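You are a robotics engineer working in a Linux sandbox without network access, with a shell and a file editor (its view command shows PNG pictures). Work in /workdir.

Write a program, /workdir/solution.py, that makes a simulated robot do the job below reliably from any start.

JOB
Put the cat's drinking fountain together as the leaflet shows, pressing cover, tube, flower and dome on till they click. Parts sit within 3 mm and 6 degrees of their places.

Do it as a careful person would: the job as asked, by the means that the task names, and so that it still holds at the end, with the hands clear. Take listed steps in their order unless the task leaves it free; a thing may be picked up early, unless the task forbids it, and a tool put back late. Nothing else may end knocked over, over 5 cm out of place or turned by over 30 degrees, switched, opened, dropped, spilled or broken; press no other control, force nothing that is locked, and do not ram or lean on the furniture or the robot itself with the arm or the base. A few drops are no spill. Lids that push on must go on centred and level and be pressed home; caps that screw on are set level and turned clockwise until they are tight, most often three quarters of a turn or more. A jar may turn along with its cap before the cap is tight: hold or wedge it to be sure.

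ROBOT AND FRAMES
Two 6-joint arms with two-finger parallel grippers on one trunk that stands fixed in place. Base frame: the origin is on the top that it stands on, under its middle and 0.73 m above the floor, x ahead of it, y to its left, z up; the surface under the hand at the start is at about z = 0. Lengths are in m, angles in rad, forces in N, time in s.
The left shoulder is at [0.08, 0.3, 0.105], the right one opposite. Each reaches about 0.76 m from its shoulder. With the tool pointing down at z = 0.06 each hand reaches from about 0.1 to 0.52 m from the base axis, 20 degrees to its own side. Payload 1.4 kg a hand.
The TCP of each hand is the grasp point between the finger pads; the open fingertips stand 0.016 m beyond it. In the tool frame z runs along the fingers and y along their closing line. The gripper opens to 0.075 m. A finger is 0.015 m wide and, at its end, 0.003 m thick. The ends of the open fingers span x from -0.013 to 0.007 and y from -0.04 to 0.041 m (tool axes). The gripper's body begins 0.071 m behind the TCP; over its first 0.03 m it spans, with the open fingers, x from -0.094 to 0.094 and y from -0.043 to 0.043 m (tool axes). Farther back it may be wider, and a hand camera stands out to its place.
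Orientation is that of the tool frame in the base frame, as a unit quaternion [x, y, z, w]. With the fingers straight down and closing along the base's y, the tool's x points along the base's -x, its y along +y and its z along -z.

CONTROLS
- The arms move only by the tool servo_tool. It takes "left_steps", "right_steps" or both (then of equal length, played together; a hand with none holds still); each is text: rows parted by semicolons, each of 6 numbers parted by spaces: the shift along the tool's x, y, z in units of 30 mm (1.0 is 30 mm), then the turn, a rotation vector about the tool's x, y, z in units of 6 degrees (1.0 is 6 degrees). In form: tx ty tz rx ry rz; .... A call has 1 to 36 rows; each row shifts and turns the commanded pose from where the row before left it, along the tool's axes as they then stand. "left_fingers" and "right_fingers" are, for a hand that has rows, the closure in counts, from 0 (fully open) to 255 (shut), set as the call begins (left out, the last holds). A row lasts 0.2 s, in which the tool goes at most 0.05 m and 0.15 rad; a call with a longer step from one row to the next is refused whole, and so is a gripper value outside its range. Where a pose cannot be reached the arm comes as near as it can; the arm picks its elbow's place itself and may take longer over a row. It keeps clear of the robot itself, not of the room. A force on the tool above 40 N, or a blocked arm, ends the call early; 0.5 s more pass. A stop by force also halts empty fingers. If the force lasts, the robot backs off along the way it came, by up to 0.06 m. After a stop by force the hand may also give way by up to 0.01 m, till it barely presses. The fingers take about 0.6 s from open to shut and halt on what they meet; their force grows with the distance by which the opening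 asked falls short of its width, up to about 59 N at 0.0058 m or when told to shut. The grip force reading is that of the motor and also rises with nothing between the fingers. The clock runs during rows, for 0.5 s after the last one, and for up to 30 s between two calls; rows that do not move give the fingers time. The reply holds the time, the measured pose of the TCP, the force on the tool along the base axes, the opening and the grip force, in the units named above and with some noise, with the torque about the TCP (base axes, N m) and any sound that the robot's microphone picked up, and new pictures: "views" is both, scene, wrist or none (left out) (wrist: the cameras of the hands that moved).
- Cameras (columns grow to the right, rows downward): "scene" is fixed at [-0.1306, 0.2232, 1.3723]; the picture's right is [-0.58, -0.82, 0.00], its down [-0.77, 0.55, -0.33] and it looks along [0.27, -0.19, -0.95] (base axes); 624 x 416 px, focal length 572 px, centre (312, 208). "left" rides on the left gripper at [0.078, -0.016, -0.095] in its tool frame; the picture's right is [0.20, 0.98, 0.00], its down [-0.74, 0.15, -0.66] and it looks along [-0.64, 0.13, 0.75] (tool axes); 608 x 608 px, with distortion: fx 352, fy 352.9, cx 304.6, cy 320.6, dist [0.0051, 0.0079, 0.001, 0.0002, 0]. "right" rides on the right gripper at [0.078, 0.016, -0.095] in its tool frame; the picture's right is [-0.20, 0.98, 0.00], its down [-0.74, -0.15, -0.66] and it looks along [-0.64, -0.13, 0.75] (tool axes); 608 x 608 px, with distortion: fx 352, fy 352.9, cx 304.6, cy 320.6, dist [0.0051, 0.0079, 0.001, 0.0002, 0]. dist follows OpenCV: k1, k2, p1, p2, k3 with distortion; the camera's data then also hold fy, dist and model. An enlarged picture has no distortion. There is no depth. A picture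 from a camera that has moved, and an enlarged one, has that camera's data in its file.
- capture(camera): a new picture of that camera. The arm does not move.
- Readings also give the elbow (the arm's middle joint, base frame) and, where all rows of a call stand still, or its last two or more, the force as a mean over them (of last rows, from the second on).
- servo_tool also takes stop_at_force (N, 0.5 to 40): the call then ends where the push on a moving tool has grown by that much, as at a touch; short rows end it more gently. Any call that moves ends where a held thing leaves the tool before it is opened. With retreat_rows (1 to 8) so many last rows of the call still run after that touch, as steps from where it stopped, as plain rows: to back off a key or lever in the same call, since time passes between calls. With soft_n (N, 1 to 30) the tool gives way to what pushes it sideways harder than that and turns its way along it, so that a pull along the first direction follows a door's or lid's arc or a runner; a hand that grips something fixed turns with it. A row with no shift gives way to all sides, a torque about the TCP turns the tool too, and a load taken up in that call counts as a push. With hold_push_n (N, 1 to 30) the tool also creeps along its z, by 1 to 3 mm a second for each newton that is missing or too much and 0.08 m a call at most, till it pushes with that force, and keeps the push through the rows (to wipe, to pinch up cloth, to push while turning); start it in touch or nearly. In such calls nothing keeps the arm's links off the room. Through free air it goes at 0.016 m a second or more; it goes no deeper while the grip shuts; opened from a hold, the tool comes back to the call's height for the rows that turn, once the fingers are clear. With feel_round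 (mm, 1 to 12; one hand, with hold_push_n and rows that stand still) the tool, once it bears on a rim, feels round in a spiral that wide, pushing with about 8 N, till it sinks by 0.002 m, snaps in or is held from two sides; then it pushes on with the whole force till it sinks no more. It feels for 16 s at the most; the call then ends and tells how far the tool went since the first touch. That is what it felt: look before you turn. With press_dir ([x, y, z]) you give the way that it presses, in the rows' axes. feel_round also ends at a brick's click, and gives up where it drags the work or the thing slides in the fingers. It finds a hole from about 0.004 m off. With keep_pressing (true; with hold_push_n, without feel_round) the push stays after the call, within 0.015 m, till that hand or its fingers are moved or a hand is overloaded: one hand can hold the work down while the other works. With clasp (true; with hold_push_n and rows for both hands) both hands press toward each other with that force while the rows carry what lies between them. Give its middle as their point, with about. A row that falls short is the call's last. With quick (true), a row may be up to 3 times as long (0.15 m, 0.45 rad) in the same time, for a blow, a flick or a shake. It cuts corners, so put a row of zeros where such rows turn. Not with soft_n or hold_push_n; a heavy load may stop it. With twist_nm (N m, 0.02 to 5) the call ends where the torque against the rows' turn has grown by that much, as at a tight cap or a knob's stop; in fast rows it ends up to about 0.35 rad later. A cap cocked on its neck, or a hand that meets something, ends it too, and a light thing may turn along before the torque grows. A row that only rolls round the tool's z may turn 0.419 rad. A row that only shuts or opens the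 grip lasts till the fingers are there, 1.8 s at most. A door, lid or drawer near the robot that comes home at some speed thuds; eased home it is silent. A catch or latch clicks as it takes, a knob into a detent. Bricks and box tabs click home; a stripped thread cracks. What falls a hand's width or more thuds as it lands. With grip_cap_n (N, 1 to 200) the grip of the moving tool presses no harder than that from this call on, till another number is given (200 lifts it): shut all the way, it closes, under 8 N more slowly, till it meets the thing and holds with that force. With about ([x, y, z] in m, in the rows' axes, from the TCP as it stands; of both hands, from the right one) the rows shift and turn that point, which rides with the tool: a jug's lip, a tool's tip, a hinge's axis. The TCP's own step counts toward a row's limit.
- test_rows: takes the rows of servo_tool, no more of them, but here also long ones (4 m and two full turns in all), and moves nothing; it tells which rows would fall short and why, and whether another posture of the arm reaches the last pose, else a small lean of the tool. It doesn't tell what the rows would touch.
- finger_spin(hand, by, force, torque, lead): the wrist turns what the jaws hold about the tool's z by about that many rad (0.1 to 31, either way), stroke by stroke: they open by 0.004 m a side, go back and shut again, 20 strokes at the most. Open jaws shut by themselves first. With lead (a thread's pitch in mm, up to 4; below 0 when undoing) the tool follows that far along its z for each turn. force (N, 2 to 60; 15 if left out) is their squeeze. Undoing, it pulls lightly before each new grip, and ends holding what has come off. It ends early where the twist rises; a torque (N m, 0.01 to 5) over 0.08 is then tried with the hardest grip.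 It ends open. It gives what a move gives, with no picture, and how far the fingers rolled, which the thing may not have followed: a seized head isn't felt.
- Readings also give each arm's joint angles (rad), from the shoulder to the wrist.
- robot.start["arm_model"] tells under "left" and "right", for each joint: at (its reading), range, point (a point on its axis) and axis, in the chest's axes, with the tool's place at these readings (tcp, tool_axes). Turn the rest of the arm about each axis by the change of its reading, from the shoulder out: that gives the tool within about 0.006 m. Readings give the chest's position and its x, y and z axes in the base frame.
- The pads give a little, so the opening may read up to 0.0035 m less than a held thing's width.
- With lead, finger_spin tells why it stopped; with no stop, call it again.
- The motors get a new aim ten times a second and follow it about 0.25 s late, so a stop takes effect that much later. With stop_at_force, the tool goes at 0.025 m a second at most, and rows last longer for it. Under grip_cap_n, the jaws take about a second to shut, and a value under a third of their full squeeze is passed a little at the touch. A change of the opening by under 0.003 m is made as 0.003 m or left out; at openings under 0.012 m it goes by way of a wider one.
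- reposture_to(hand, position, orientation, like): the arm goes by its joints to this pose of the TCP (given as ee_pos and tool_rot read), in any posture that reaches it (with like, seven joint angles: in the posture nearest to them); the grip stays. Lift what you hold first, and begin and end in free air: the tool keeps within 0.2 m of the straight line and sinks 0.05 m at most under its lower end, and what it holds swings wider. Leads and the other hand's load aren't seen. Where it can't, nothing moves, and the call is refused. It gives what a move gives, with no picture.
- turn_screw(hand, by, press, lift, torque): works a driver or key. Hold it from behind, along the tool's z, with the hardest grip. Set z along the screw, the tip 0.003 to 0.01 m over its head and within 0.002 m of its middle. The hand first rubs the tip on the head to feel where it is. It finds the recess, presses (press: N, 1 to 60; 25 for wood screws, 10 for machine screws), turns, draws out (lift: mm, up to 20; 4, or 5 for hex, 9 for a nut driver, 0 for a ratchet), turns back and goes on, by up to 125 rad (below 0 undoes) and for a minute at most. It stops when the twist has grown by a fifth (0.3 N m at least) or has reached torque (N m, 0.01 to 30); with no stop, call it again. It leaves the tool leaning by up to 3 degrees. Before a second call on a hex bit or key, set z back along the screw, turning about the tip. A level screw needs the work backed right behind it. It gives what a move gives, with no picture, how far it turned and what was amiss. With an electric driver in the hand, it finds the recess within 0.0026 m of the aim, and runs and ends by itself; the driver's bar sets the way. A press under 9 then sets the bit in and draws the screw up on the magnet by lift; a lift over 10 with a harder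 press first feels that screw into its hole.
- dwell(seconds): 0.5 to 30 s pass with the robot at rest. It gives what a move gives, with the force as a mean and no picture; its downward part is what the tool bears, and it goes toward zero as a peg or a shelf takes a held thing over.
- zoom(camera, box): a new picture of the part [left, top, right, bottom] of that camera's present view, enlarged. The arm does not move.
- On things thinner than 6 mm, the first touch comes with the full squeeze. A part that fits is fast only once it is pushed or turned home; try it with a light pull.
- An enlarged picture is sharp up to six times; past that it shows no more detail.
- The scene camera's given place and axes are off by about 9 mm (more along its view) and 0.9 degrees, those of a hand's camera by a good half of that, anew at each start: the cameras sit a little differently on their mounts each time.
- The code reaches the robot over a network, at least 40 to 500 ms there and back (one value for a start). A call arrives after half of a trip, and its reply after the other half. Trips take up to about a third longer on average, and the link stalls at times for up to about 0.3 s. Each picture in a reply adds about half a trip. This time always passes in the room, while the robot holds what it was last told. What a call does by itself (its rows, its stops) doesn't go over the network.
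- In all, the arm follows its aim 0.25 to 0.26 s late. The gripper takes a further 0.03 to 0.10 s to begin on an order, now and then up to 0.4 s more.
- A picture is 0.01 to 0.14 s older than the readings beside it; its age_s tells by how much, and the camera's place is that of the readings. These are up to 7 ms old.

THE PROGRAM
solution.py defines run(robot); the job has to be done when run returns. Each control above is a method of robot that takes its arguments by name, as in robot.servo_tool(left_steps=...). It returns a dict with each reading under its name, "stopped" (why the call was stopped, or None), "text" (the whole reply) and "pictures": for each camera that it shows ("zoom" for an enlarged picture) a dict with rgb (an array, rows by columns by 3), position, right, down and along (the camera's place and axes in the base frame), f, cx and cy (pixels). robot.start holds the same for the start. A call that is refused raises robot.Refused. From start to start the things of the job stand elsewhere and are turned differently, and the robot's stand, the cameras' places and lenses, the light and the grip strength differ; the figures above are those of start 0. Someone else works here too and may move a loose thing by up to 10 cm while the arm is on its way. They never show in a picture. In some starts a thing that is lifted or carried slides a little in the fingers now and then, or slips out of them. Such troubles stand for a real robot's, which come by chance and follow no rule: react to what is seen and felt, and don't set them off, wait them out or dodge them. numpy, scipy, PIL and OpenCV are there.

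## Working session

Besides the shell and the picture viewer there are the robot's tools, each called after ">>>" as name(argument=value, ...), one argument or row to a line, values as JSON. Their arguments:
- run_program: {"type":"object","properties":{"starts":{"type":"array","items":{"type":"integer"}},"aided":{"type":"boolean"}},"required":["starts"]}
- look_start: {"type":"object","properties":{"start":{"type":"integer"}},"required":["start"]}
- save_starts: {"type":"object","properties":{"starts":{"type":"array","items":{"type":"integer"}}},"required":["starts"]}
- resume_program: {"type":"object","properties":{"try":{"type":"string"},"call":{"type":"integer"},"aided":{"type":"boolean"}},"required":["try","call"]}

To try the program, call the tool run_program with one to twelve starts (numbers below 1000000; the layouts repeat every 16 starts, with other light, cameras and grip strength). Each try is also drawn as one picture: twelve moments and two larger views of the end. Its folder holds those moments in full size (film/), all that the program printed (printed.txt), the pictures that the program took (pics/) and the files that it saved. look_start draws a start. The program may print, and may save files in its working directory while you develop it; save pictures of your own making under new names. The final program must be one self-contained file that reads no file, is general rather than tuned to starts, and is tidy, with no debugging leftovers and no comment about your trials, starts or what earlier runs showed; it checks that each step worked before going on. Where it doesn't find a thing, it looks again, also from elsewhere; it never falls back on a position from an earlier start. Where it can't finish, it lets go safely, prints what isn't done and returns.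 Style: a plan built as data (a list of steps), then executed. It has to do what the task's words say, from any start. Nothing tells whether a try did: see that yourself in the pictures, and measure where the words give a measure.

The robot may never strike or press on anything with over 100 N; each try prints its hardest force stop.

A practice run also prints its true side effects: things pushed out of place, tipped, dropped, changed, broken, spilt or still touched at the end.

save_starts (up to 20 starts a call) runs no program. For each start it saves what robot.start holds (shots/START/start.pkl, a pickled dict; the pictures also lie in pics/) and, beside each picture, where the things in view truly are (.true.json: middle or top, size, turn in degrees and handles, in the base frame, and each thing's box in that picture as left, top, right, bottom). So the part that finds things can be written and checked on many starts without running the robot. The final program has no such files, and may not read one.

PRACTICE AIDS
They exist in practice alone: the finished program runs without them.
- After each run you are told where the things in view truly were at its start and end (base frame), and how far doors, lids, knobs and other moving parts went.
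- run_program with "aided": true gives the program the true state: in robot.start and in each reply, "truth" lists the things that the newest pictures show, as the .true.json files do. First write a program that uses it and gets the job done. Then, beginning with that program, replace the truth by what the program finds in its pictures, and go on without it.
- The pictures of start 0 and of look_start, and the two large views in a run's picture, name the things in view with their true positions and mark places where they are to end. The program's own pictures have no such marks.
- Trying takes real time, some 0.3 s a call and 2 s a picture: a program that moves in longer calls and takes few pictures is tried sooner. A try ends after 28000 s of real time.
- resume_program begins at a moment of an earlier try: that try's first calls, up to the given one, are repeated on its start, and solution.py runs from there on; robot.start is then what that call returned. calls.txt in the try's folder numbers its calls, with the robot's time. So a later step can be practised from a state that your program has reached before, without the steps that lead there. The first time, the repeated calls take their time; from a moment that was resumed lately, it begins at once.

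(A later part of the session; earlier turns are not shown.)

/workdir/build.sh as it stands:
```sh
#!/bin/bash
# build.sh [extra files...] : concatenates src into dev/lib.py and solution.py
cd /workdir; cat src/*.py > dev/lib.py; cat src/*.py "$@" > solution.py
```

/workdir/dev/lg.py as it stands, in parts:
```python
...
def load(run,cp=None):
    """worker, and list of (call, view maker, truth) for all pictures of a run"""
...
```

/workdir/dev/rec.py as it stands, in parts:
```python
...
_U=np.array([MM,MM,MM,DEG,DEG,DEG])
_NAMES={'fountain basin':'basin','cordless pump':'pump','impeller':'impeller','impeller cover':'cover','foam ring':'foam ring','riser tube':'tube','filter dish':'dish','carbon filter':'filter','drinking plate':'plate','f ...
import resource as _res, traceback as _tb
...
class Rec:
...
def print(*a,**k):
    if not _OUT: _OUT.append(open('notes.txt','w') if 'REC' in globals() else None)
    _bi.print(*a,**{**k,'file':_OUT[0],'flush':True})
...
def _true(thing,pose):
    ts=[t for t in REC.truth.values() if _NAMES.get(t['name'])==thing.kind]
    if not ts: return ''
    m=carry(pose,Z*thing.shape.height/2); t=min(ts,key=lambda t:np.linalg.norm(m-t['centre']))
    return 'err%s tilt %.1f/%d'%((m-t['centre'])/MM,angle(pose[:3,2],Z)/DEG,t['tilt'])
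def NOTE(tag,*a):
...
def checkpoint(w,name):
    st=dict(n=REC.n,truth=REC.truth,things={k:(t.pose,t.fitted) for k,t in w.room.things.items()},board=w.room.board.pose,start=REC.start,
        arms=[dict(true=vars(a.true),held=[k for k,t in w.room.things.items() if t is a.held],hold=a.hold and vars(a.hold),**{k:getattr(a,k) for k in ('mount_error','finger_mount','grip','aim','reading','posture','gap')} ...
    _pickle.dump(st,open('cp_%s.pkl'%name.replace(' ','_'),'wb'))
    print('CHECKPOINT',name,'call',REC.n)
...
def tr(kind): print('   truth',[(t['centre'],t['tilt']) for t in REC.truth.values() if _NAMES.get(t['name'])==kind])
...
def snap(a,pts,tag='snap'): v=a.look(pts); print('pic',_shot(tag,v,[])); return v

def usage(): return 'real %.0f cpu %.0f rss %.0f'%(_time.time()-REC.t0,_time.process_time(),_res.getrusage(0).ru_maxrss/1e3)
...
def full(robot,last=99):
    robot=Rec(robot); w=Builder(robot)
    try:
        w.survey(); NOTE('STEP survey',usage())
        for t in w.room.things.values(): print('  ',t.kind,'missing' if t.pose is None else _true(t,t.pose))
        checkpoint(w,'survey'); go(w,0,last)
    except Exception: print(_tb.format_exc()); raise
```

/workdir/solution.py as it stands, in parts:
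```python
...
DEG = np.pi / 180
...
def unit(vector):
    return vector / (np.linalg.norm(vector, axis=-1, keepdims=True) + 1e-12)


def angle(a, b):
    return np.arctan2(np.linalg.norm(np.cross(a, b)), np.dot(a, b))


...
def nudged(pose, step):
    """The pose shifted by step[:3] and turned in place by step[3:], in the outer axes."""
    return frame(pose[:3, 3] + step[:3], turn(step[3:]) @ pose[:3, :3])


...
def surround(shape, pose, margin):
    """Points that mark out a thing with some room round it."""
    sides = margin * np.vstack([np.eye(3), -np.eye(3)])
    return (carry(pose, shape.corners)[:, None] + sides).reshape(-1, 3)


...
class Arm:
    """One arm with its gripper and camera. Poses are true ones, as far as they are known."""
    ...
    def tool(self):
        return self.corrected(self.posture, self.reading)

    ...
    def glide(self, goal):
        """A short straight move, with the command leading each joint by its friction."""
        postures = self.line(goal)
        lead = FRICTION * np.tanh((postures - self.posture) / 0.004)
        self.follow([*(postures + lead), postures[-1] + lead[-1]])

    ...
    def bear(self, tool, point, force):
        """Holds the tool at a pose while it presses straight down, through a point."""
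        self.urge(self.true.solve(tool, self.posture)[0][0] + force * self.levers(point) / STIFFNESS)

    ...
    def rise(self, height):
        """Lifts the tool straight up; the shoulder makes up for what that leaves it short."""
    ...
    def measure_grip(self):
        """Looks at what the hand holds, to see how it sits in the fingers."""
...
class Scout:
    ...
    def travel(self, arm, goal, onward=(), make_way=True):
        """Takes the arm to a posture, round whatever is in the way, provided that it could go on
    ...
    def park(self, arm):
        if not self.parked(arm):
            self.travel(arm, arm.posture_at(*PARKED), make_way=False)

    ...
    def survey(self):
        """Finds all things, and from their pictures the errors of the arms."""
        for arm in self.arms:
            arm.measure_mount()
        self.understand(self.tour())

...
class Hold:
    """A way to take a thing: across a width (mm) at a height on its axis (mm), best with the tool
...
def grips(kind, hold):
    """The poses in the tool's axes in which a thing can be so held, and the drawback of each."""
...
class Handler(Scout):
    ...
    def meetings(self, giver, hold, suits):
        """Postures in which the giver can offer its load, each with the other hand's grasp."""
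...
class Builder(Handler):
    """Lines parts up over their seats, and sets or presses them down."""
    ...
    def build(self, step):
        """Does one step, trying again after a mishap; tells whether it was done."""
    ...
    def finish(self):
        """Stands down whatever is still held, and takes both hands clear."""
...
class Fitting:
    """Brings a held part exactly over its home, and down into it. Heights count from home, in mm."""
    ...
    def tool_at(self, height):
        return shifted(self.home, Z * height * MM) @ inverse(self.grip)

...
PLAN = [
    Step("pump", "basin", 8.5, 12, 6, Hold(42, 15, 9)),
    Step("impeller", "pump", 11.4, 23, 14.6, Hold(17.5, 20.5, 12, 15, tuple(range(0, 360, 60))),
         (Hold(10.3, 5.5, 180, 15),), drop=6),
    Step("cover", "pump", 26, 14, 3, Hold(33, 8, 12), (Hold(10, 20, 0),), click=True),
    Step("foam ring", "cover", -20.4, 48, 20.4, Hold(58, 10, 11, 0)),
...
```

```bash
cd /workdir/dev && python - <<'E'
import pickle,numpy as np
for s in 96,98,99,100,101,102:
    st=pickle.load(open(f'/workdir/runs/035_start{s}/cp_survey.pkl','rb')); P=st['things']['tube'][0]; t=st['truth']['riser tube',0]
    print(s,round(np.degrees(np.arctan2(P[1,2],P[0,2]))),t['yaw'],t['tilt'])
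E
grep -n "tube" ../runs/035_start101/notes.txt | head -14 | cut -c1-150; grep -A2 "STEP tube" ../runs/035_start96/notes.txt | cut -c1-100
```

```text
96 163 67.0 90
98 -72 -162.0 90
99 133 25.0 90
100 -4 -1.0 90
101 55 -29.0 90
102 -150 7.0 90
11:   tube err[-0.4 -0.6  0.7] tilt 90.0/90
149:#279 t508 inspect tube sup 0.82 n211 err[ 2.5 -0.2  1. ] tilt 90.1/90 pic 63
150:#284 t524 take tube sup 0.89 n221 err[ 2.4 -1.9  1. ] tilt 89.6/90 pic 64 [-0.2 -1.7 -0.3  0.5 -0.3 -0.1]
153:#290 t535 grip tube sup 0.81 n169 err[ 2.5 -1.5  0.9] tilt 90.4/90 pic 65 [ 1.4 -0.8  0.2  0.   0.1 -0.9]
155:#295 t550 grip tube sup 0.81 n166 err[ 1.2 -0.4  2.7] tilt 144.4/144 pic 66 [-1.8  0.4 -0.2  0.  -0.5  0.3]
156:#300 t560 take tube sup 0.75 n178 err[ 0.7 -1.4  1.6] tilt 144.1/144 pic 67 [-0.6 -1.  -1.1  0.2 -0.2 -0. ]
159:#310 t576 grip tube sup 0.73 n155 err[ 1.  -1.6  1.6] tilt 36.1/144 pic 68 [-1.8  0.5 -1.  -0.1 -0.4  0. ]
160:#313 t580 grip tube sup 0.72 n140 err[ 1.2 -2.2  1.5] tilt 1.0/179 pic 69 [-0.6 -0.3  0.1  0.   0.   0.1]
179:#338 t626 STEP tube True real 1537 cpu 139 rss 364
181:CHECKPOINT tube call 338
#529 t1028 STEP tube True real 2256 cpu 224 rss 355
   truth [([0.375, -0.016, 0.086], 180)]
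CHECKPOINT tube call 529
```

```bash
cd /workdir && cat > dev/x6.py <<'E'
import dataclasses as _dc
def run(robot):
    global ATTEMPTS
    ATTEMPTS=3
    robot=Rec(robot); w=Builder(robot); T=lambda n: robot.truth[n,0]
    _send=Arm.send
    def send(self,*a,**k):
        if _time.time()-REC.t0>3600: raise SystemExit
        return _send(self,*a,**k)
    Arm.send=send
    try:
        w.survey(); NOTE('STEP survey',usage())
        for t in w.room.things.values(): print('  ',t.kind,'missing' if t.pose is None else _true(t,t.pose))
        checkpoint(w,'survey')
        c=T('riser tube')['centre']; flipped=any(abs(c[0]-x)+abs(c[1]-y)<.004 for x,y in [(.129,.225),(.304,.111),(.151,-.102)])
        print('want flipped',flipped)
        _cg=Builder.change_grip; known=[]
        def change_grip(self,arm,step,suits):
            if step.part=='tube' and not known:
                known.append(1); sh=arm.held.shape
                arm.rise(.03); P=arm.tool@arm.grip
                for sg in 1,-1:
                    try: arm.glide(nudged(arm.tool,np.r_[0,0,0,unit(np.cross(P[:3,2],Z))*.15*sg])); break
                    except NoWay: pass
                arm.measure_grip(); mine=angle((arm.tool@arm.grip)[:3,2],Z)/DEG; tt=T('riser tube')['tilt']
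                same=(mine-90)*(tt-90)>0; print('mine',mine,'true',tt)
                if same==flipped: arm.grip=arm.grip@sh.flips[1]
                sh.flips=sh.flips[:1]; grips.cache_clear()
            return _cg(self,arm,step,suits)
        Builder.change_grip=change_grip
        _pd=Fitting.put_down
        def put_down(self):
            if self.step.part in('flower','dome'):
                snap(self.arm.other,surround(self.part.shape,self.pose,.012),'before'); print('   before push',[(n,T(n)['centre'],T(n)['yaw'],T(n)['tilt']) for n in ('riser tube','flower spout','flower dome')])
            try: _pd(self)
            except Mishap as e:
                if self.step.part not in('flower','dome') or self.arm.clicked: raise
                print('NOCLICK',self.step.part,e); self.arm.bear(self.tool_at(0),self.home[:3,3],4)
        Fitting.put_down=put_down
        _in=Builder.install; seen=[]
        def install(self,arm,step):
            if step.part=='dome' and not seen:
                seen.append(1)
                for q,g in islice(self.meetings(arm,Hold(32,2,180),lambda *_:True),0,24,3):
                    try:
                        self.park(arm.other); self.travel(arm,q); self.travel(arm.other,g.posture)
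                        snap(arm.other,surround(arm.held.shape,arm.tool@arm.grip,.006),'under'); self.park(arm.other); break
                    except NoWay: pass
            return _in(self,arm,step)
        if flipped: Builder.install=install
        S={s.part:s for s in PLAN}; S['flower']=_dc.replace(S['flower'],guide='')
        for name in ('pump','impeller' if T('impeller')['tilt']>90 else 'cover','cover','foam ring' if T('impeller')['tilt']<90 and not flipped else 'tube','tube','flower','dome'):
            if w.room[name].fitted: continue
            ok=w.build(S[name]); NOTE('STEP',name,ok,usage()); tr(w.room[name].kind); checkpoint(w,name)
            if not ok and name not in('foam ring','impeller'): break
            if not ok: w.finish()
        w.finish()
    except SystemExit: print('TIME UP')
    except Exception: print(_tb.format_exc())
    _bi.print('ENDED',usage())
E
./build.sh dev/rec.py dev/x6.py; python -m pyflakes solution.py 2>/dev/null | head; python -c "import solution"
```

```text
(no output)
```

>>> run_program(
  starts=[96,97,98,99,101,102,103,104,107,108],
  aided=true,
)

```text
start 96: the program ran to its end; ended at 959 s after 534 calls; force stops 0; side effects: none; picture: runs/038_start96/film.png
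truly, at the start (base frame, m): cordless pump middle [0.155, -0.083, 0.021], turned 130.0 degrees; impeller middle [0.284, -0.184, 0.021], turned -172.0 degrees; foam ring middle [0.152, -0.219, 0.016], turned 16.0 degrees; filter dish middle [0.441, 0.268, 0.022], turned 129.0 degrees; carbon filter middle [0.225, 0.333, 0.019], turned 41.0 degrees; carbon filter middle [0.234, -0.354, 0.019], turned -23.0 degrees; drinking plate middle [0.4, -0.225, 0.021], turned -90.0 degrees; impeller cover middle [0.191, -0.017, 0.021], turned -180.0 degrees; riser tube middle [0.23, -0.238, 0.017], turned 67.0 degrees; flower spout middle [0.181, 0.186, 0.022], turned 64.0 degrees; flower dome middle [0.226, -0.157, 0.018], turned 7.0 degrees; fountain leaflet middle [0.615, -0.164, 0.133], turned -91.0 degrees; fountain basin middle [0.375, -0.015, 0.047], turned -90.0 degrees; drying board middle [0.33, -0.015, 0.012], turned -90.0 degrees; linen napkin middle [0.568, -0.602, 0.131], its own corners [[0.735, -0.441, 0.132], [0.431, -0.437, 0.134], [0.413, -0.744, 0.131], [0.718, -0.749, 0.131]], 100% lying open
truly, at the end (base frame, m): cordless pump middle [0.375, -0.015, 0.032], turned 11.0 degrees; impeller middle [0.284, -0.184, 0.021], turned -172.0 degrees; foam ring middle [0.375, -0.015, 0.033], turned 169.0 degrees; filter dish middle [0.441, 0.268, 0.022], turned 129.0 degrees; carbon filter middle [0.225, 0.333, 0.019], turned 41.0 degrees; carbon filter middle [0.234, -0.354, 0.019], turned -23.0 degrees; drinking plate middle [0.4, -0.225, 0.021], turned -90.0 degrees; impeller cover middle [0.375, -0.015, 0.055], turned -110.0 degrees; flower spout middle [0.375, -0.015, 0.12], turned 130.0 degrees; flower dome middle [0.219, -0.1, 0.018], turned 17.0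 degrees; fountain basin middle [0.375, -0.015, 0.047], turned -90.0 degrees; drying board middle [0.33, -0.015, 0.012], turned -90.0 degrees; fountain leaflet middle [0.615, -0.164, 0.133], turned -91.0 degrees; linen napkin middle [0.568, -0.602, 0.131], its own corners [[0.735, -0.441, 0.132], [0.431, -0.437, 0.134], [0.413, -0.744, 0.131], [0.718, -0.749, 0.131]], 100% lying open
ENDED real 3607 cpu 162 rss 368

start 97: the program ran to its end; ended at 825 s after 465 calls; force stops 0; side effects: none; picture: runs/038_start97/film.png
truly, at the start (base frame, m): cordless pump middle [0.263, 0.215, 0.024], turned 132.0 degrees; foam ring middle [0.106, -0.119, 0.01], turned 18.0 degrees; filter dish middle [0.449, 0.222, 0.022], turned -22.0 degrees; carbon filter middle [0.243, 0.307, 0.019], turned 90.0 degrees; carbon filter middle [0.243, -0.337, 0.019], turned -90.0 degrees; drinking plate middle [0.4, -0.225, 0.021], turned -90.0 degrees; impeller cover middle [0.154, -0.246, 0.018], turned 13.0 degrees; riser tube middle [0.129, 0.225, 0.008], turned -100.0 degrees; flower spout middle [0.094, 0.08, 0.013], turned 105.0 degrees; flower dome middle [0.275, -0.22, 0.018], turned 74.0 degrees; fountain leaflet middle [0.632, -0.186, 0.133], turned -91.0 degrees; fountain basin middle [0.375, -0.015, 0.047], turned -90.0 degrees; drying board middle [0.33, -0.015, 0.012], turned -90.0 degrees; linen napkin middle [0.568, -0.602, 0.131], its own corners [[0.735, -0.441, 0.132], [0.431, -0.437, 0.134], [0.413, -0.744, 0.131], [0.718, -0.749, 0.131]], 100% lying open; hub leaflet middle [0.61, -0.309, -0.207], turned -180.0 degrees; badge stand leaflet middle [0.175, -0.309, -0.207], turned -180.0 degrees
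truly, at the end (base frame, m): cordless pump middle [0.375, -0.015, 0.032], turned 42.0 degrees; foam ring middle [0.106, -0.119, 0.01], turned 18.0 degrees; filter dish middle [0.449, 0.222, 0.022], turned -22.0 degrees; carbon filter middle [0.243, 0.307, 0.019], turned 90.0 degrees; carbon filter middle [0.243, -0.337, 0.019], turned -90.0 degrees; drinking plate middle [0.4, -0.225, 0.021], turned -90.0 degrees; impeller cover middle [0.375, -0.015, 0.055], turned -14.0 degrees; riser tube middle [0.375, -0.015, 0.086], turned 178.0 degrees; flower spout middle [0.375, -0.015, 0.12], turned -121.0 degrees; flower dome middle [0.375, -0.015, 0.134], turned 105.0 degrees; fountain basin middle [0.375, -0.015, 0.047], turned -90.0 degrees; fountain leaflet middle [0.632, -0.186, 0.133], turned -91.0 degrees; drying board middle [0.33, -0.015, 0.012], turned -90.0 degrees; linen napkin middle [0.568, -0.602, 0.131], its own corners [[0.735, -0.441, 0.132], [0.431, -0.437, 0.134], [0.413, -0.744, 0.131], [0.718, -0.749, 0.131]], 100% lying open; badge stand leaflet middle [0.175, -0.309, -0.207], turned -180.0 degrees
ENDED real 3271 cpu 114 rss 376

start 98: the program ran to its end; ended at 899 s after 504 calls; force stops 0; side effects: none; picture: runs/038_start98/film.png
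truly, at the start (base frame, m): cordless pump middle [0.034, 0.127, 0.015], turned 12.0 degrees; impeller middle [0.255, 0.052, 0.021], turned -116.0 degrees; foam ring middle [0.222, -0.15, 0.019], turned -90.0 degrees; filter dish middle [0.456, 0.25, 0.022], turned -49.0 degrees; carbon filter middle [0.205, 0.331, 0.019], turned 77.0 degrees; carbon filter middle [0.202, -0.358, 0.019], turned -30.0 degrees; drinking plate middle [0.4, -0.225, 0.021], turned -90.0 degrees; impeller cover middle [0.222, -0.015, 0.021], turned -90.0 degrees; riser tube middle [0.142, -0.179, 0.008], turned -162.0 degrees; flower spout middle [0.124, 0.075, 0.013], turned 28.0 degrees; flower dome middle [0.336, -0.383, 0.018], turned 122.0 degrees; fountain leaflet middle [0.639, -0.169, 0.133], turned -92.0 degrees; fountain basin middle [0.375, -0.015, 0.047], turned -90.0 degrees; drying board middle [0.33, -0.015, 0.012], turned -90.0 degrees; linen napkin middle [0.568, -0.602, 0.131], its own corners [[0.735, -0.441, 0.132], [0.431, -0.437, 0.134], [0.413, -0.744, 0.131], [0.718, -0.749, 0.131]], 100% lying open
truly, at the end (base frame, m): cordless pump middle [0.375, -0.014, 0.032], turned 22.0 degrees; impeller middle [0.255, 0.052, 0.021], turned -116.0 degrees; foam ring middle [0.375, -0.015, 0.033], turned -180.0 degrees; filter dish middle [0.456, 0.25, 0.022], turned -49.0 degrees; carbon filter middle [0.205, 0.331, 0.019], turned 77.0 degrees; carbon filter middle [0.202, -0.358, 0.019], turned -30.0 degrees; drinking plate middle [0.4, -0.225, 0.021], turned -90.0 degrees; impeller cover middle [0.375, -0.014, 0.055], turned -109.0 degrees; riser tube middle [0.375, -0.014, 0.086], turned 179.0 degrees; flower spout middle [0.375, -0.014, 0.12], turned -79.0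 degrees; flower dome middle [0.375, -0.014, 0.134], turned 153.0 degrees; fountain basin middle [0.375, -0.015, 0.047], turned -90.0 degrees; drying board middle [0.33, -0.015, 0.012], turned -90.0 degrees; fountain leaflet middle [0.639, -0.169, 0.133], turned -92.0 degrees; linen napkin middle [0.568, -0.602, 0.131], its own corners [[0.735, -0.441, 0.132], [0.431, -0.437, 0.134], [0.413, -0.744, 0.131], [0.718, -0.749, 0.131]], 100% lying open
ENDED real 3572 cpu 117 rss 370

start 99: the program ran to its end; ended at 998 s after 477 calls; force stops 0; side effects: wf flower is still touched; picture: runs/038_start99/film.png
truly, at the start (base frame, m): cordless pump middle [0.075, 0.171, 0.015], turned 47.0 degrees; foam ring middle [0.24, -0.167, 0.019], turned -74.0 degrees; filter dish middle [0.479, 0.226, 0.022], turned 22.0 degrees; carbon filter middle [0.285, 0.296, 0.019], turned 89.0 degrees; carbon filter middle [0.202, -0.323, 0.019], turned 75.0 degrees; drinking plate middle [0.4, -0.225, 0.021], turned -90.0 degrees; impeller cover middle [0.155, -0.119, 0.018], turned 124.0 degrees; riser tube middle [0.304, -0.349, 0.017], turned 25.0 degrees; flower spout middle [0.231, 0.136, 0.022], turned 72.0 degrees; flower dome middle [0.169, -0.193, 0.018], turned -71.0 degrees; fountain leaflet middle [0.638, -0.129, 0.133], turned -99.0 degrees; fountain basin middle [0.375, -0.015, 0.047], turned -90.0 degrees; drying board middle [0.33, -0.015, 0.012], turned -90.0 degrees; linen napkin middle [0.568, -0.602, 0.131], its own corners [[0.735, -0.441, 0.132], [0.431, -0.437, 0.134], [0.413, -0.744, 0.131], [0.718, -0.749, 0.131]], 100% lying open
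truly, at the end (base frame, m): cordless pump middle [0.375, -0.016, 0.032], turned -12.0 degrees; foam ring middle [0.503, -0.115, 0.017], turned 165.0 degrees; filter dish middle [0.479, 0.226, 0.022], turned 22.0 degrees; carbon filter middle [0.285, 0.296, 0.019], turned 88.0 degrees; drinking plate middle [0.4, -0.225, 0.021], turned -90.0 degrees; impeller cover middle [0.375, -0.016, 0.055], turned -133.0 degrees; riser tube middle [0.375, -0.016, 0.086], turned -127.0 degrees; flower spout middle [0.376, -0.016, 0.135], turned 60.0 degrees; flower dome middle [0.169, -0.193, 0.018], turned -71.0 degrees; fountain basin middle [0.375, -0.015, 0.047], turned -90.0 degrees; drying board middle [0.33, -0.015, 0.012], turned -90.0 degrees; fountain leaflet middle [0.638, -0.129, 0.133], turned -99.0 degrees
ENDED real 3604 cpu 153 rss 376

start 101: the program ran to its end; ended at 674 s after 394 calls; force stops 0; side effects: none; picture: runs/038_start101/film.png
truly, at the start (base frame, m): cordless pump middle [0.167, 0.097, 0.024], turned 14.0 degrees; impeller middle [0.283, -0.151, 0.021], turned 81.0 degrees; foam ring middle [0.178, -0.138, 0.019], turned -99.0 degrees; filter dish middle [0.422, 0.281, 0.022], turned -80.0 degrees; carbon filter middle [0.243, 0.307, 0.019], turned 90.0 degrees; carbon filter middle [0.2, -0.337, 0.019], turned -178.0 degrees; drinking plate middle [0.4, -0.225, 0.021], turned -90.0 degrees; impeller cover middle [0.174, -0.061, 0.021], turned 106.0 degrees; riser tube middle [0.285, 0.164, 0.017], turned -29.0 degrees; flower spout middle [0.18, 0.208, 0.022], turned 165.0 degrees; flower dome middle [0.249, -0.025, 0.018], turned 167.0 degrees; fountain leaflet middle [0.64, -0.133, 0.133], turned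 -86.0 degrees; fountain basin middle [0.375, -0.015, 0.047], turned -90.0 degrees; drying board middle [0.33, -0.015, 0.012], turned -90.0 degrees; linen napkin middle [0.568, -0.602, 0.131], its own corners [[0.735, -0.441, 0.132], [0.431, -0.437, 0.134], [0.413, -0.744, 0.131], [0.718, -0.749, 0.131]], 100% lying open
truly, at the end (base frame, m): cordless pump middle [0.369, -0.017, 0.036], turned 88.0 degrees; impeller middle [0.283, -0.151, 0.021], turned 81.0 degrees; foam ring middle [0.374, -0.016, 0.048], turned -99.0 degrees; filter dish middle [0.422, 0.281, 0.022], turned -80.0 degrees; carbon filter middle [0.243, 0.307, 0.019], turned 90.0 degrees; carbon filter middle [0.2, -0.337, 0.019], turned -178.0 degrees; drinking plate middle [0.4, -0.225, 0.021], turned -90.0 degrees; impeller cover middle [0.375, -0.015, 0.059], turned 128.0 degrees; riser tube middle [0.298, 0.179, 0.038], turned 138.0 degrees; flower spout middle [0.18, 0.208, 0.022], turned 165.0 degrees; flower dome middle [0.249, -0.025, 0.018], turned 167.0 degrees; fountain basin middle [0.375, -0.015, 0.047], turned -90.0 degrees; drying board middle [0.33, -0.015, 0.012], turned -90.0 degrees; fountain leaflet middle [0.64, -0.133, 0.133], turned -86.0 degrees; linen napkin middle [0.568, -0.602, 0.131], its own corners [[0.735, -0.441, 0.132], [0.431, -0.437, 0.134], [0.413, -0.744, 0.131], [0.718, -0.749, 0.131]], 100% lying open
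ENDED real 2541 cpu 101 rss 379

start 102: the program ran to its end; ended at 734 s after 408 calls; force stops 0; side effects: wf dome is still touched; picture: runs/038_start102/film.png
truly, at the start (base frame, m): cordless pump middle [0.153, -0.022, 0.02], turned 66.0 degrees; impeller middle [0.042, 0.138, 0.012], turned -162.0 degrees; foam ring middle [0.222, -0.15, 0.019], turned -90.0 degrees; filter dish middle [0.447, 0.188, 0.022], turned -11.0 degrees; carbon filter middle [0.243, 0.307, 0.019], turned 90.0 degrees; carbon filter middle [0.219, -0.336, 0.019], turned -55.0 degrees; drinking plate middle [0.4, -0.225, 0.021], turned -90.0 degrees; impeller cover middle [0.138, -0.107, 0.012], turned 131.0 degrees; riser tube middle [0.304, 0.111, 0.017], turned 7.0 degrees; flower spout middle [0.222, 0.2, 0.022], turned -90.0 degrees; flower dome middle [0.171, -0.234, 0.018], turned -120.0 degrees; fountain leaflet middle [0.648, -0.155, 0.133], turned -91.0 degrees; fountain basin middle [0.375, -0.015, 0.047], turned -90.0 degrees; drying board middle [0.33, -0.015, 0.012], turned -90.0 degrees; linen napkin middle [0.568, -0.602, 0.131], its own corners [[0.735, -0.441, 0.132], [0.431, -0.437, 0.134], [0.413, -0.744, 0.131], [0.718, -0.749, 0.131]], 100% lying open
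truly, at the end (base frame, m): cordless pump middle [0.375, -0.015, 0.032], turned 135.0 degrees; impeller middle [0.042, 0.138, 0.012], turned -162.0 degrees; foam ring middle [0.222, -0.15, 0.019], turned -90.0 degrees; filter dish middle [0.447, 0.188, 0.022], turned -11.0 degrees; carbon filter middle [0.243, 0.307, 0.019], turned 90.0 degrees; carbon filter middle [0.219, -0.336, 0.019], turned -55.0 degrees; drinking plate middle [0.4, -0.225, 0.021], turned -90.0 degrees; impeller cover middle [0.375, -0.015, 0.055], turned 141.0 degrees; riser tube middle [0.375, -0.015, 0.086], turned 50.0 degrees; flower spout middle [0.405, -0.051, 0.062], turned -96.0 degrees; flower dome middle [0.324, -0.322, 0.148], turned -95.0 degrees; fountain basin middle [0.375, -0.015, 0.047], turned -90.0 degrees; drying board middle [0.33, -0.015, 0.012], turned -90.0 degrees; fountain leaflet middle [0.648, -0.155, 0.133], turned -91.0 degrees; linen napkin middle [0.568, -0.602, 0.131], its own corners [[0.735, -0.441, 0.132], [0.431, -0.437, 0.134], [0.413, -0.744, 0.131], [0.718, -0.749, 0.131]], 100% lying open
ENDED real 2906 cpu 108 rss 376

start 103: the program ran to its end; ended at 826 s after 471 calls; force stops 0; side effects: none; picture: runs/038_start103/film.png
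truly, at the start (base frame, m): cordless pump middle [0.222, 0.11, 0.024], turned -90.0 degrees; impeller middle [0.113, 0.12, 0.012], turned 50.0 degrees; foam ring middle [0.21, -0.201, 0.019], turned 113.0 degrees; filter dish middle [0.466, 0.216, 0.022], turned -25.0 degrees; carbon filter middle [0.216, 0.31, 0.019], turned 101.0 degrees; carbon filter middle [0.207, -0.328, 0.019], turned 61.0 degrees; drinking plate middle [0.4, -0.225, 0.021], turned -90.0 degrees; impeller cover middle [0.071, -0.083, 0.012], turned 69.0 degrees; flower spout middle [0.156, 0.202, 0.019], turned -161.0 degrees; flower dome middle [0.367, -0.363, 0.018], turned -180.0 degrees; fountain leaflet middle [0.63, -0.128, 0.133], turned -89.0 degrees; fountain basin middle [0.375, -0.015, 0.047], turned -90.0 degrees; drying board middle [0.33, -0.015, 0.012], turned -90.0 degrees; linen napkin middle [0.568, -0.602, 0.131], its own corners [[0.735, -0.441, 0.132], [0.431, -0.437, 0.134], [0.413, -0.744, 0.131], [0.718, -0.749, 0.131]], 100% lying open; hub leaflet middle [0.61, -0.309, -0.207], turned -180.0 degrees; badge stand leaflet middle [0.175, -0.309, -0.207], turned -180.0 degrees
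truly, at the end (base frame, m): foam ring middle [0.21, -0.201, 0.019], turned 113.0 degrees; filter dish middle [0.466, 0.216, 0.022], turned -25.0 degrees; carbon filter middle [0.216, 0.31, 0.019], turned 101.0 degrees; carbon filter middle [0.207, -0.328, 0.019], turned 61.0 degrees; drinking plate middle [0.4, -0.225, 0.021], turned -90.0 degrees; impeller cover middle [0.375, -0.015, 0.055], turned 178.0 degrees; riser tube middle [0.375, -0.015, 0.086], turned 130.0 degrees; flower spout middle [0.375, -0.015, 0.12], turned 100.0 degrees; flower dome middle [0.306, -0.358, 0.018], turned -180.0 degrees; fountain basin middle [0.375, -0.015, 0.047], turned -90.0 degrees; drying board middle [0.33, -0.015, 0.012], turned -90.0 degrees; fountain leaflet middle [0.63, -0.128, 0.133], turned -89.0 degrees; linen napkin middle [0.568, -0.602, 0.131], its own corners [[0.735, -0.441, 0.132], [0.431, -0.437, 0.134], [0.413, -0.744, 0.131], [0.718, -0.749, 0.131]], 100% lying open; badge stand leaflet middle [0.175, -0.309, -0.207], turned -180.0 degrees
solution.py:399: RuntimeWarning: overflow encountered in multiply
  gaps[k] = np.minimum(4 * cv2.distanceTransform(empty, cv2.DIST_L2, 3) + 0.5, 255)
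ENDED real 3135 cpu 119 rss 375

start 104: the program ran to its end; ended at 816 s after 464 calls; force stops 0; side effects: wf dome is still touched; picture: runs/038_start104/film.png
truly, at the start (base frame, m): cordless pump middle [0.222, 0.089, 0.024], turned 73.0 degrees; impeller middle [0.095, 0.135, 0.012], turned -80.0 degrees; foam ring middle [0.262, -0.242, 0.019], turned 171.0 degrees; filter dish middle [0.442, 0.267, 0.022], turned 2.0 degrees; carbon filter middle [0.228, 0.335, 0.019], turned 142.0 degrees; carbon filter middle [0.154, -0.344, 0.017], turned -177.0 degrees; drinking plate middle [0.4, -0.225, 0.021], turned -90.0 degrees; impeller cover middle [0.157, 0.066, 0.018], turned 21.0 degrees; riser tube middle [0.15, 0.219, 0.008], turned -178.0 degrees; flower spout middle [0.18, -0.033, 0.022], turned 21.0 degrees; flower dome middle [0.324, -0.35, 0.018], turned 167.0 degrees; fountain basin middle [0.375, -0.015, 0.047], turned -90.0 degrees; drying board middle [0.33, -0.015, 0.012], turned -90.0 degrees; fountain leaflet middle [0.656, -0.092, 0.133], turned -100.0 degrees; linen napkin middle [0.568, -0.602, 0.131], its own corners [[0.735, -0.441, 0.132], [0.431, -0.437, 0.134], [0.413, -0.744, 0.131], [0.718, -0.749, 0.131]], 100% lying open; hub leaflet middle [0.61, -0.309, -0.207], turned -180.0 degrees
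truly, at the end (base frame, m): cordless pump middle [0.376, -0.015, 0.032], turned -14.0 degrees; impeller middle [0.095, 0.135, 0.012], turned -80.0 degrees; foam ring middle [0.376, -0.015, 0.033], turned -129.0 degrees; filter dish middle [0.442, 0.267, 0.022], turned 2.0 degrees; carbon filter middle [0.228, 0.335, 0.019], turned 141.0 degrees; carbon filter middle [0.154, -0.344, 0.017], turned -177.0 degrees; drinking plate middle [0.388, -0.253, 0.021], turned -90.0 degrees; impeller cover middle [0.376, -0.015, 0.055], turned -90.0 degrees; riser tube middle [0.376, -0.015, 0.086], turned -17.0 degrees; flower spout middle [0.376, -0.015, 0.12], turned -30.0 degrees; flower dome middle [0.315, 0.319, 0.142], turned -97.0 degrees; fountain basin middle [0.375, -0.015, 0.047], turned -90.0 degrees; drying board middle [0.33, -0.015, 0.012], turned -90.0 degrees; linen napkin middle [0.568, -0.602, 0.131], its own corners [[0.735, -0.441, 0.132], [0.431, -0.437, 0.134], [0.413, -0.744, 0.131], [0.718, -0.749, 0.131]], 100% lying open; fountain leaflet middle [0.656, -0.092, 0.133], turned -100.0 degrees; badge stand leaflet middle [0.175, -0.309, -0.207], turned -180.0 degrees
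ENDED real 3176 cpu 143 rss 367

start 107: the program ran to its end; ended at 874 s after 491 calls; force stops 0; side effects: none; picture: runs/038_start107/film.png
truly, at the start (base frame, m): cordless pump middle [0.188, -0.135, 0.024], turned 122.0 degrees; impeller middle [0.167, -0.193, 0.021], turned -40.0 degrees; foam ring middle [0.226, -0.033, 0.019], turned -39.0 degrees; filter dish middle [0.461, 0.259, 0.022], turned 115.0 degrees; carbon filter middle [0.243, 0.357, 0.019], turned 90.0 degrees; carbon filter middle [0.243, -0.287, 0.019], turned -90.0 degrees; drinking plate middle [0.4, -0.175, 0.021], turned -90.0 degrees; impeller cover middle [0.182, 0.073, 0.021], turned -47.0 degrees; riser tube middle [0.151, -0.102, 0.014], turned -60.0 degrees; flower spout middle [0.249, 0.26, 0.022], turned -8.0 degrees; flower dome middle [0.223, -0.209, 0.018], turned -149.0 degrees; fountain basin middle [0.375, 0.035, 0.047], turned -90.0 degrees; drying board middle [0.33, 0.035, 0.012], turned -90.0 degrees; fountain leaflet middle [0.642, -0.106, 0.133], turned -86.0 degrees; linen napkin middle [0.568, -0.552, 0.131], its own corners [[0.735, -0.391, 0.132], [0.431, -0.387, 0.134], [0.413, -0.694, 0.131], [0.718, -0.699, 0.131]], 100% lying open
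truly, at the end (base frame, m): cordless pump middle [0.376, 0.035, 0.032], turned -168.0 degrees; impeller middle [0.167, -0.193, 0.021], turned -40.0 degrees; foam ring middle [0.226, -0.033, 0.019], turned -39.0 degrees; filter dish middle [0.461, 0.259, 0.022], turned 115.0 degrees; carbon filter middle [0.243, 0.357, 0.019], turned 90.0 degrees; carbon filter middle [0.243, -0.287, 0.019], turned -90.0 degrees; drinking plate middle [0.4, -0.175, 0.021], turned -90.0 degrees; impeller cover middle [0.376, 0.035, 0.055], turned -76.0 degrees; riser tube middle [0.376, 0.035, 0.086], turned -82.0 degrees; flower spout middle [0.375, 0.035, 0.12], turned -80.0 degrees; flower dome middle [0.375, 0.035, 0.134], turned -99.0 degrees; fountain basin middle [0.375, 0.035, 0.047], turned -90.0 degrees; drying board middle [0.33, 0.035, 0.012], turned -90.0 degrees; linen napkin middle [0.568, -0.552, 0.131], its own corners [[0.735, -0.391, 0.132], [0.431, -0.387, 0.134], [0.413, -0.694, 0.131], [0.718, -0.699, 0.131]], 100% lying open; fountain leaflet middle [0.642, -0.106, 0.133], turned -86.0 degrees
ENDED real 3546 cpu 109 rss 367

start 108: the program ran to its end; ended at 775 s after 470 calls; force stops 0; side effects: none; picture: runs/038_start108/film.png
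truly, at the start (base frame, m): cordless pump middle [0.181, 0.048, 0.024], turned -53.0 degrees; impeller middle [0.108, 0.162, 0.012], turned -45.0 degrees; foam ring middle [0.196, -0.137, 0.019], turned 9.0 degrees; filter dish middle [0.5, 0.186, 0.021], turned -172.0 degrees; carbon filter middle [0.243, 0.307, 0.019], turned 90.0 degrees; carbon filter middle [0.243, -0.337, 0.019], turned -90.0 degrees; drinking plate middle [0.4, -0.225, 0.021], turned -90.0 degrees; impeller cover middle [0.187, -0.028, 0.021], turned -168.0 degrees; riser tube middle [0.21, -0.223, 0.017], turned -60.0 degrees; flower spout middle [0.305, 0.195, 0.022], turned -111.0 degrees; flower dome middle [0.093, -0.107, 0.009], turned -24.0 degrees; fountain leaflet middle [0.633, -0.16, 0.133], turned -90.0 degrees; fountain basin middle [0.375, -0.015, 0.047], turned -90.0 degrees; drying board middle [0.33, -0.015, 0.012], turned -90.0 degrees; linen napkin middle [0.568, -0.602, 0.131], its own corners [[0.735, -0.441, 0.132], [0.431, -0.437, 0.134], [0.413, -0.744, 0.131], [0.718, -0.749, 0.131]], 100% lying open
truly, at the end (base frame, m): cordless pump middle [0.375, -0.016, 0.032], turned -113.0 degrees; foam ring middle [0.196, -0.137, 0.019], turned 9.0 degrees; filter dish middle [0.501, 0.186, 0.021], turned -172.0 degrees; carbon filter middle [0.243, 0.307, 0.019], turned 90.0 degrees; carbon filter middle [0.243, -0.337, 0.019], turned -90.0 degrees; drinking plate middle [0.4, -0.225, 0.021], turned -90.0 degrees; impeller cover middle [0.375, -0.016, 0.055], turned -101.0 degrees; riser tube middle [0.375, -0.016, 0.086], turned -81.0 degrees; flower spout middle [0.375, -0.016, 0.12], turned -160.0 degrees; flower dome middle [0.375, -0.016, 0.134], turned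 -64.0 degrees; fountain basin middle [0.375, -0.015, 0.047], turned -90.0 degrees; drying board middle [0.33, -0.015, 0.012], turned -90.0 degrees; fountain leaflet middle [0.633, -0.16, 0.133], turned -90.0 degrees; linen napkin middle [0.568, -0.602, 0.131], its own corners [[0.735, -0.441, 0.132], [0.431, -0.437, 0.134], [0.413, -0.744, 0.131], [0.718, -0.749, 0.131]], 100% lying open
ENDED real 3113 cpu 102 rss 371
```

```bash
cd /workdir; ls runs | tail -20; for s in 96 97 98 99 101 102 103 104 107 108; do echo "=== $s"; grep -E "STEP|NOCLICK|snap|want flipped|push .* True" runs/038_start$s/notes.txt | cut -c1-200; done
```

```text
033_start1
034_start1
035_start100
035_start101
035_start102
035_start96
035_start98
035_start99
036_start101
037_start101
038_start101
038_start102
038_start103
038_start104
038_start107
038_start108
038_start96
038_start97
038_start98
038_start99
=== 96
#76 t95 STEP survey real 628 cpu 67 rss 368
want flipped False
#122 t206 STEP pump True real 966 cpu 76 rss 368
#187 t338   !! None snap
#187 t338 push 18 True [-0.6 -0.1 -2.1  0.2 -0.1  0. ] [-1.9, 0.7, 16.6]
#190 t344 STEP cover True real 1431 cpu 87 rss 368
#271 t487 STEP foam ring True real 1883 cpu 109 rss 368
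#369 t673   !! None snap
#369 t673 push 23 True [-2.5  1.3 -4.1 -0.5  0.6  0.2] [-1.0, -0.5, 19.6]
#372 t678 STEP tube True real 2667 cpu 127 rss 368
#435 t788   !! None snap
#435 t788 push 28 True [-4.7  1.4 -7.3  1.2  1.2 -0.1] [-2.7, 2.4, 22.4]
#438 t794 STEP flower True real 3141 cpu 136 rss 368
=== 97
#76 t92 STEP survey real 580 cpu 48 rss 376
want flipped True
#116 t187 STEP pump True real 889 cpu 54 rss 376
#212 t362   !! None snap
#212 t362 push 28 True [-2.1  0.1 -5.4  0.4  0.8 -0.1] [-3.3, 3.6, 26.0]
#215 t368 STEP cover True real 1465 cpu 76 rss 376
#323 t566   !! None snap
#323 t566 push 18 True [-1.   0.  -2.7  0.3  0.4 -0. ] [-5.2, 3.2, 12.8]
#326 t571 STEP tube True real 2182 cpu 94 rss 376
NOCLICK flower the flower does not click
#411 t723 STEP flower True real 2851 cpu 106 rss 376
#460 t815   !! None snap
#460 t815 push 23 True [-1.6 -1.2 -3.7 -0.5  0.8  0. ] [-2.0, -1.3, 17.6]
#463 t821 STEP dome True real 3262 cpu 114 rss 376
=== 98
#76 t97 STEP survey real 596 cpu 47 rss 370
want flipped False
#124 t212 STEP pump True real 954 cpu 55 rss 370
#181 t316   !! None snap
#181 t316 push 33 True [ -3.5   1.4 -10.6   1.    1.2  -0.2] [0.7, 0.0, 28.4]
#184 t323 STEP cover True real 1376 cpu 66 rss 370
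#286 t499 STEP foam ring True real 1923 cpu 83 rss 370
#377 t671   !! None snap
#377 t671 push 33 True [ -3.4  -2.5 -10.1  -1.1   1.4   0.1] [-0.1, -0.6, 27.4]
#380 t678 STEP tube True real 2675 cpu 98 rss 370
#442 t794   !! None snap
#442 t794 push 18 True [-1.3 -0.1 -2.9 -0.4  0.3  0.2] [0.9, 0.6, 16.5]
#445 t800 STEP flower True real 3168 cpu 108 rss 370
#499 t888   !! None snap
#499 t888 push 28 True [-3.2 -2.5 -6.9 -1.1  1.3  0.2] [-0.9, 0.2, 23.3]
#502 t895 STEP dome True real 3561 cpu 117 rss 370
=== 99
#76 t106 STEP survey real 553 cpu 46 rss 376
want flipped False
#138 t251 STEP pump True real 1002 cpu 56 rss 376
#187 t352   !! None snap
#187 t352 push 18 True [-0.7  0.3 -2.6  0.1  0.4 -0.1] [-0.3, 0.1, 16.0]
#190 t358 STEP cover True real 1376 cpu 64 rss 376
#319 t651 STEP foam ring False real 2340 cpu 126 rss 376
#441 t930   !! None snap
#441 t930 push 18 True [-0.3 -1.2 -2.7 -0.3  0.   0. ] [1.3, 2.5, 18.9]
#444 t936 STEP tube True real 3388 cpu 147 rss 376
=== 101
#76 t89 STEP survey real 553 cpu 48 rss 379
want flipped False
#125 t202 STEP pump True real 937 cpu 55 rss 379
#171 t276   !! None snap
#171 t276 push 33 True [-3.9 -1.4 -9.6 -1.1  1.2  0.3] [-1.8, -0.8, 26.7]
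#174 t283 STEP cover True real 1247 cpu 63 rss 379
#275 t459 STEP foam ring False real 1762 cpu 79 rss 379
#380 t646 STEP tube False real 2431 cpu 100 rss 379
=== 102
#76 t99 STEP survey real 629 cpu 48 rss 376
want flipped True
#122 t209 STEP pump True real 970 cpu 56 rss 376
#173 t306   !! None snap
#173 t306 push 23 True [-1.  -0.1 -2.8 -0.4  0.2  0.1] [0.7, 0.6, 20.4]
#176 t312 STEP cover True real 1346 cpu 65 rss 376
#256 t463   !! None snap
#256 t463 push 18 True [-0.6 -0.9 -2.3 -0.4  0.2 -0. ] [0.2, 0.6, 17.3]
#259 t468 STEP tube True real 1929 cpu 79 rss 376
NOCLICK flower the flower does not click
#321 t578 STEP flower True real 2377 cpu 87 rss 376
#404 t718 STEP dome False real 2852 cpu 103 rss 376
=== 103
#76 t91 STEP survey real 533 cpu 43 rss 375
want flipped False
#135 t211 STEP pump True real 946 cpu 52 rss 375
#190 t319 STEP impeller True real 1253 cpu 64 rss 375
#238 t408   !! None snap
#238 t408 push 18 True [-0.4 -0.3 -2.6  0.3  0.  -0. ] [-1.2, 0.4, 17.1]
#241 t413 STEP cover True real 1589 cpu 72 rss 375
#327 t573   !! None snap
#327 t573 push 18 True [-0.9  0.8 -4.   0.4  0.3  0.1] [0.2, -1.2, 15.2]
#330 t578 STEP tube True real 2174 cpu 91 rss 375
#413 t714   !! None snap
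#413 t714 push 33 True [ -4.4  -4.7 -10.4  -1.9   1.6  -0.1] [1.6, 2.7, 31.1]
#416 t722 STEP flower True real 2836 cpu 106 rss 375
#469 t821 STEP dome False real 3121 cpu 119 rss 375
=== 104
#76 t86 STEP survey real 556 cpu 61 rss 367
want flipped False
#136 t210 STEP pump True real 949 cpu 71 rss 367
#186 t299   !! None snap
#186 t299 push 18 True [-1.3  0.5 -2.1 -0.   0.2  0.1] [-0.1, -0.5, 14.8]
#189 t304 STEP cover True real 1269 cpu 82 rss 367
#226 t361 STEP foam ring True real 1478 cpu 88 rss 367
#292 t483   !! None snap
#292 t483 push 23 True [-1.7  0.2 -3.6 -0.1  0.3  0. ] [-1.8, -1.6, 18.7]
#295 t489 STEP tube True real 1949 cpu 100 rss 367
#346 t573   !! None snap
#346 t573 push 28 True [-4.2 -0.5 -6.8 -0.7  1.2  0.1] [1.3, 0.4, 24.3]
#349 t579 STEP flower True real 2371 cpu 108 rss 367
#460 t799 STEP dome False real 3119 cpu 135 rss 367
=== 107
#76 t89 STEP survey real 577 cpu 46 rss 367
want flipped True
#116 t184 STEP pump True real 880 cpu 53 rss 367
#173 t279   !! None snap
#173 t279 push 28 True [-2.5  1.3 -5.1  0.5  0.6 -0.1] [-1.4, 1.0, 23.8]
#176 t284 STEP cover True real 1245 cpu 62 rss 367
#329 t577   !! None snap
#329 t577 push 18 True [-0.1 -1.4 -2.4 -0.2  0.1  0.1] [0.0, 0.8, 15.4]
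#332 t582 STEP tube True real 2331 cpu 87 rss 367
NOCLICK flower the flower does not click
#401 t705 STEP flower True real 2861 cpu 95 rss 367
#486 t862   !! None snap
#486 t862 push 33 True [ -3.2  -2.2 -11.3  -1.7   1.4   0.3] [-2.4, -2.7, 25.7]
#489 t868 STEP dome True real 3532 cpu 109 rss 367
=== 108
#76 t84 STEP survey real 553 cpu 42 rss 371
want flipped False
#116 t169 STEP pump True real 844 cpu 49 rss 371
#179 t283 STEP impeller True real 1165 cpu 62 rss 371
#234 t380   !! None snap
#234 t380 push 18 True [-0.6  0.4 -2.   0.3  0.1  0. ] [-1.9, 1.8, 15.6]
#237 t385 STEP cover True real 1549 cpu 71 rss 371
#311 t510   !! None snap
#311 t510 push 28 True [-2.6  1.8 -5.4  0.7  0.8 -0.1] [-2.3, 1.7, 22.9]
#314 t516 STEP tube True real 2026 cpu 83 rss 371
#375 t614   !! None snap
#375 t614 push 28 True [-2.8  2.2 -7.2  1.2  1.  -0.3] [-3.0, 2.8, 22.3]
#378 t620 STEP flower True real 2501 cpu 91 rss 371
#465 t764   !! None snap
#465 t764 push 33 True [ -3.9   0.4 -11.2   1.3   1.6  -0.2] [0.2, 0.3, 29.2]
#468 t770 STEP dome True real 3100 cpu 102 rss 371
```

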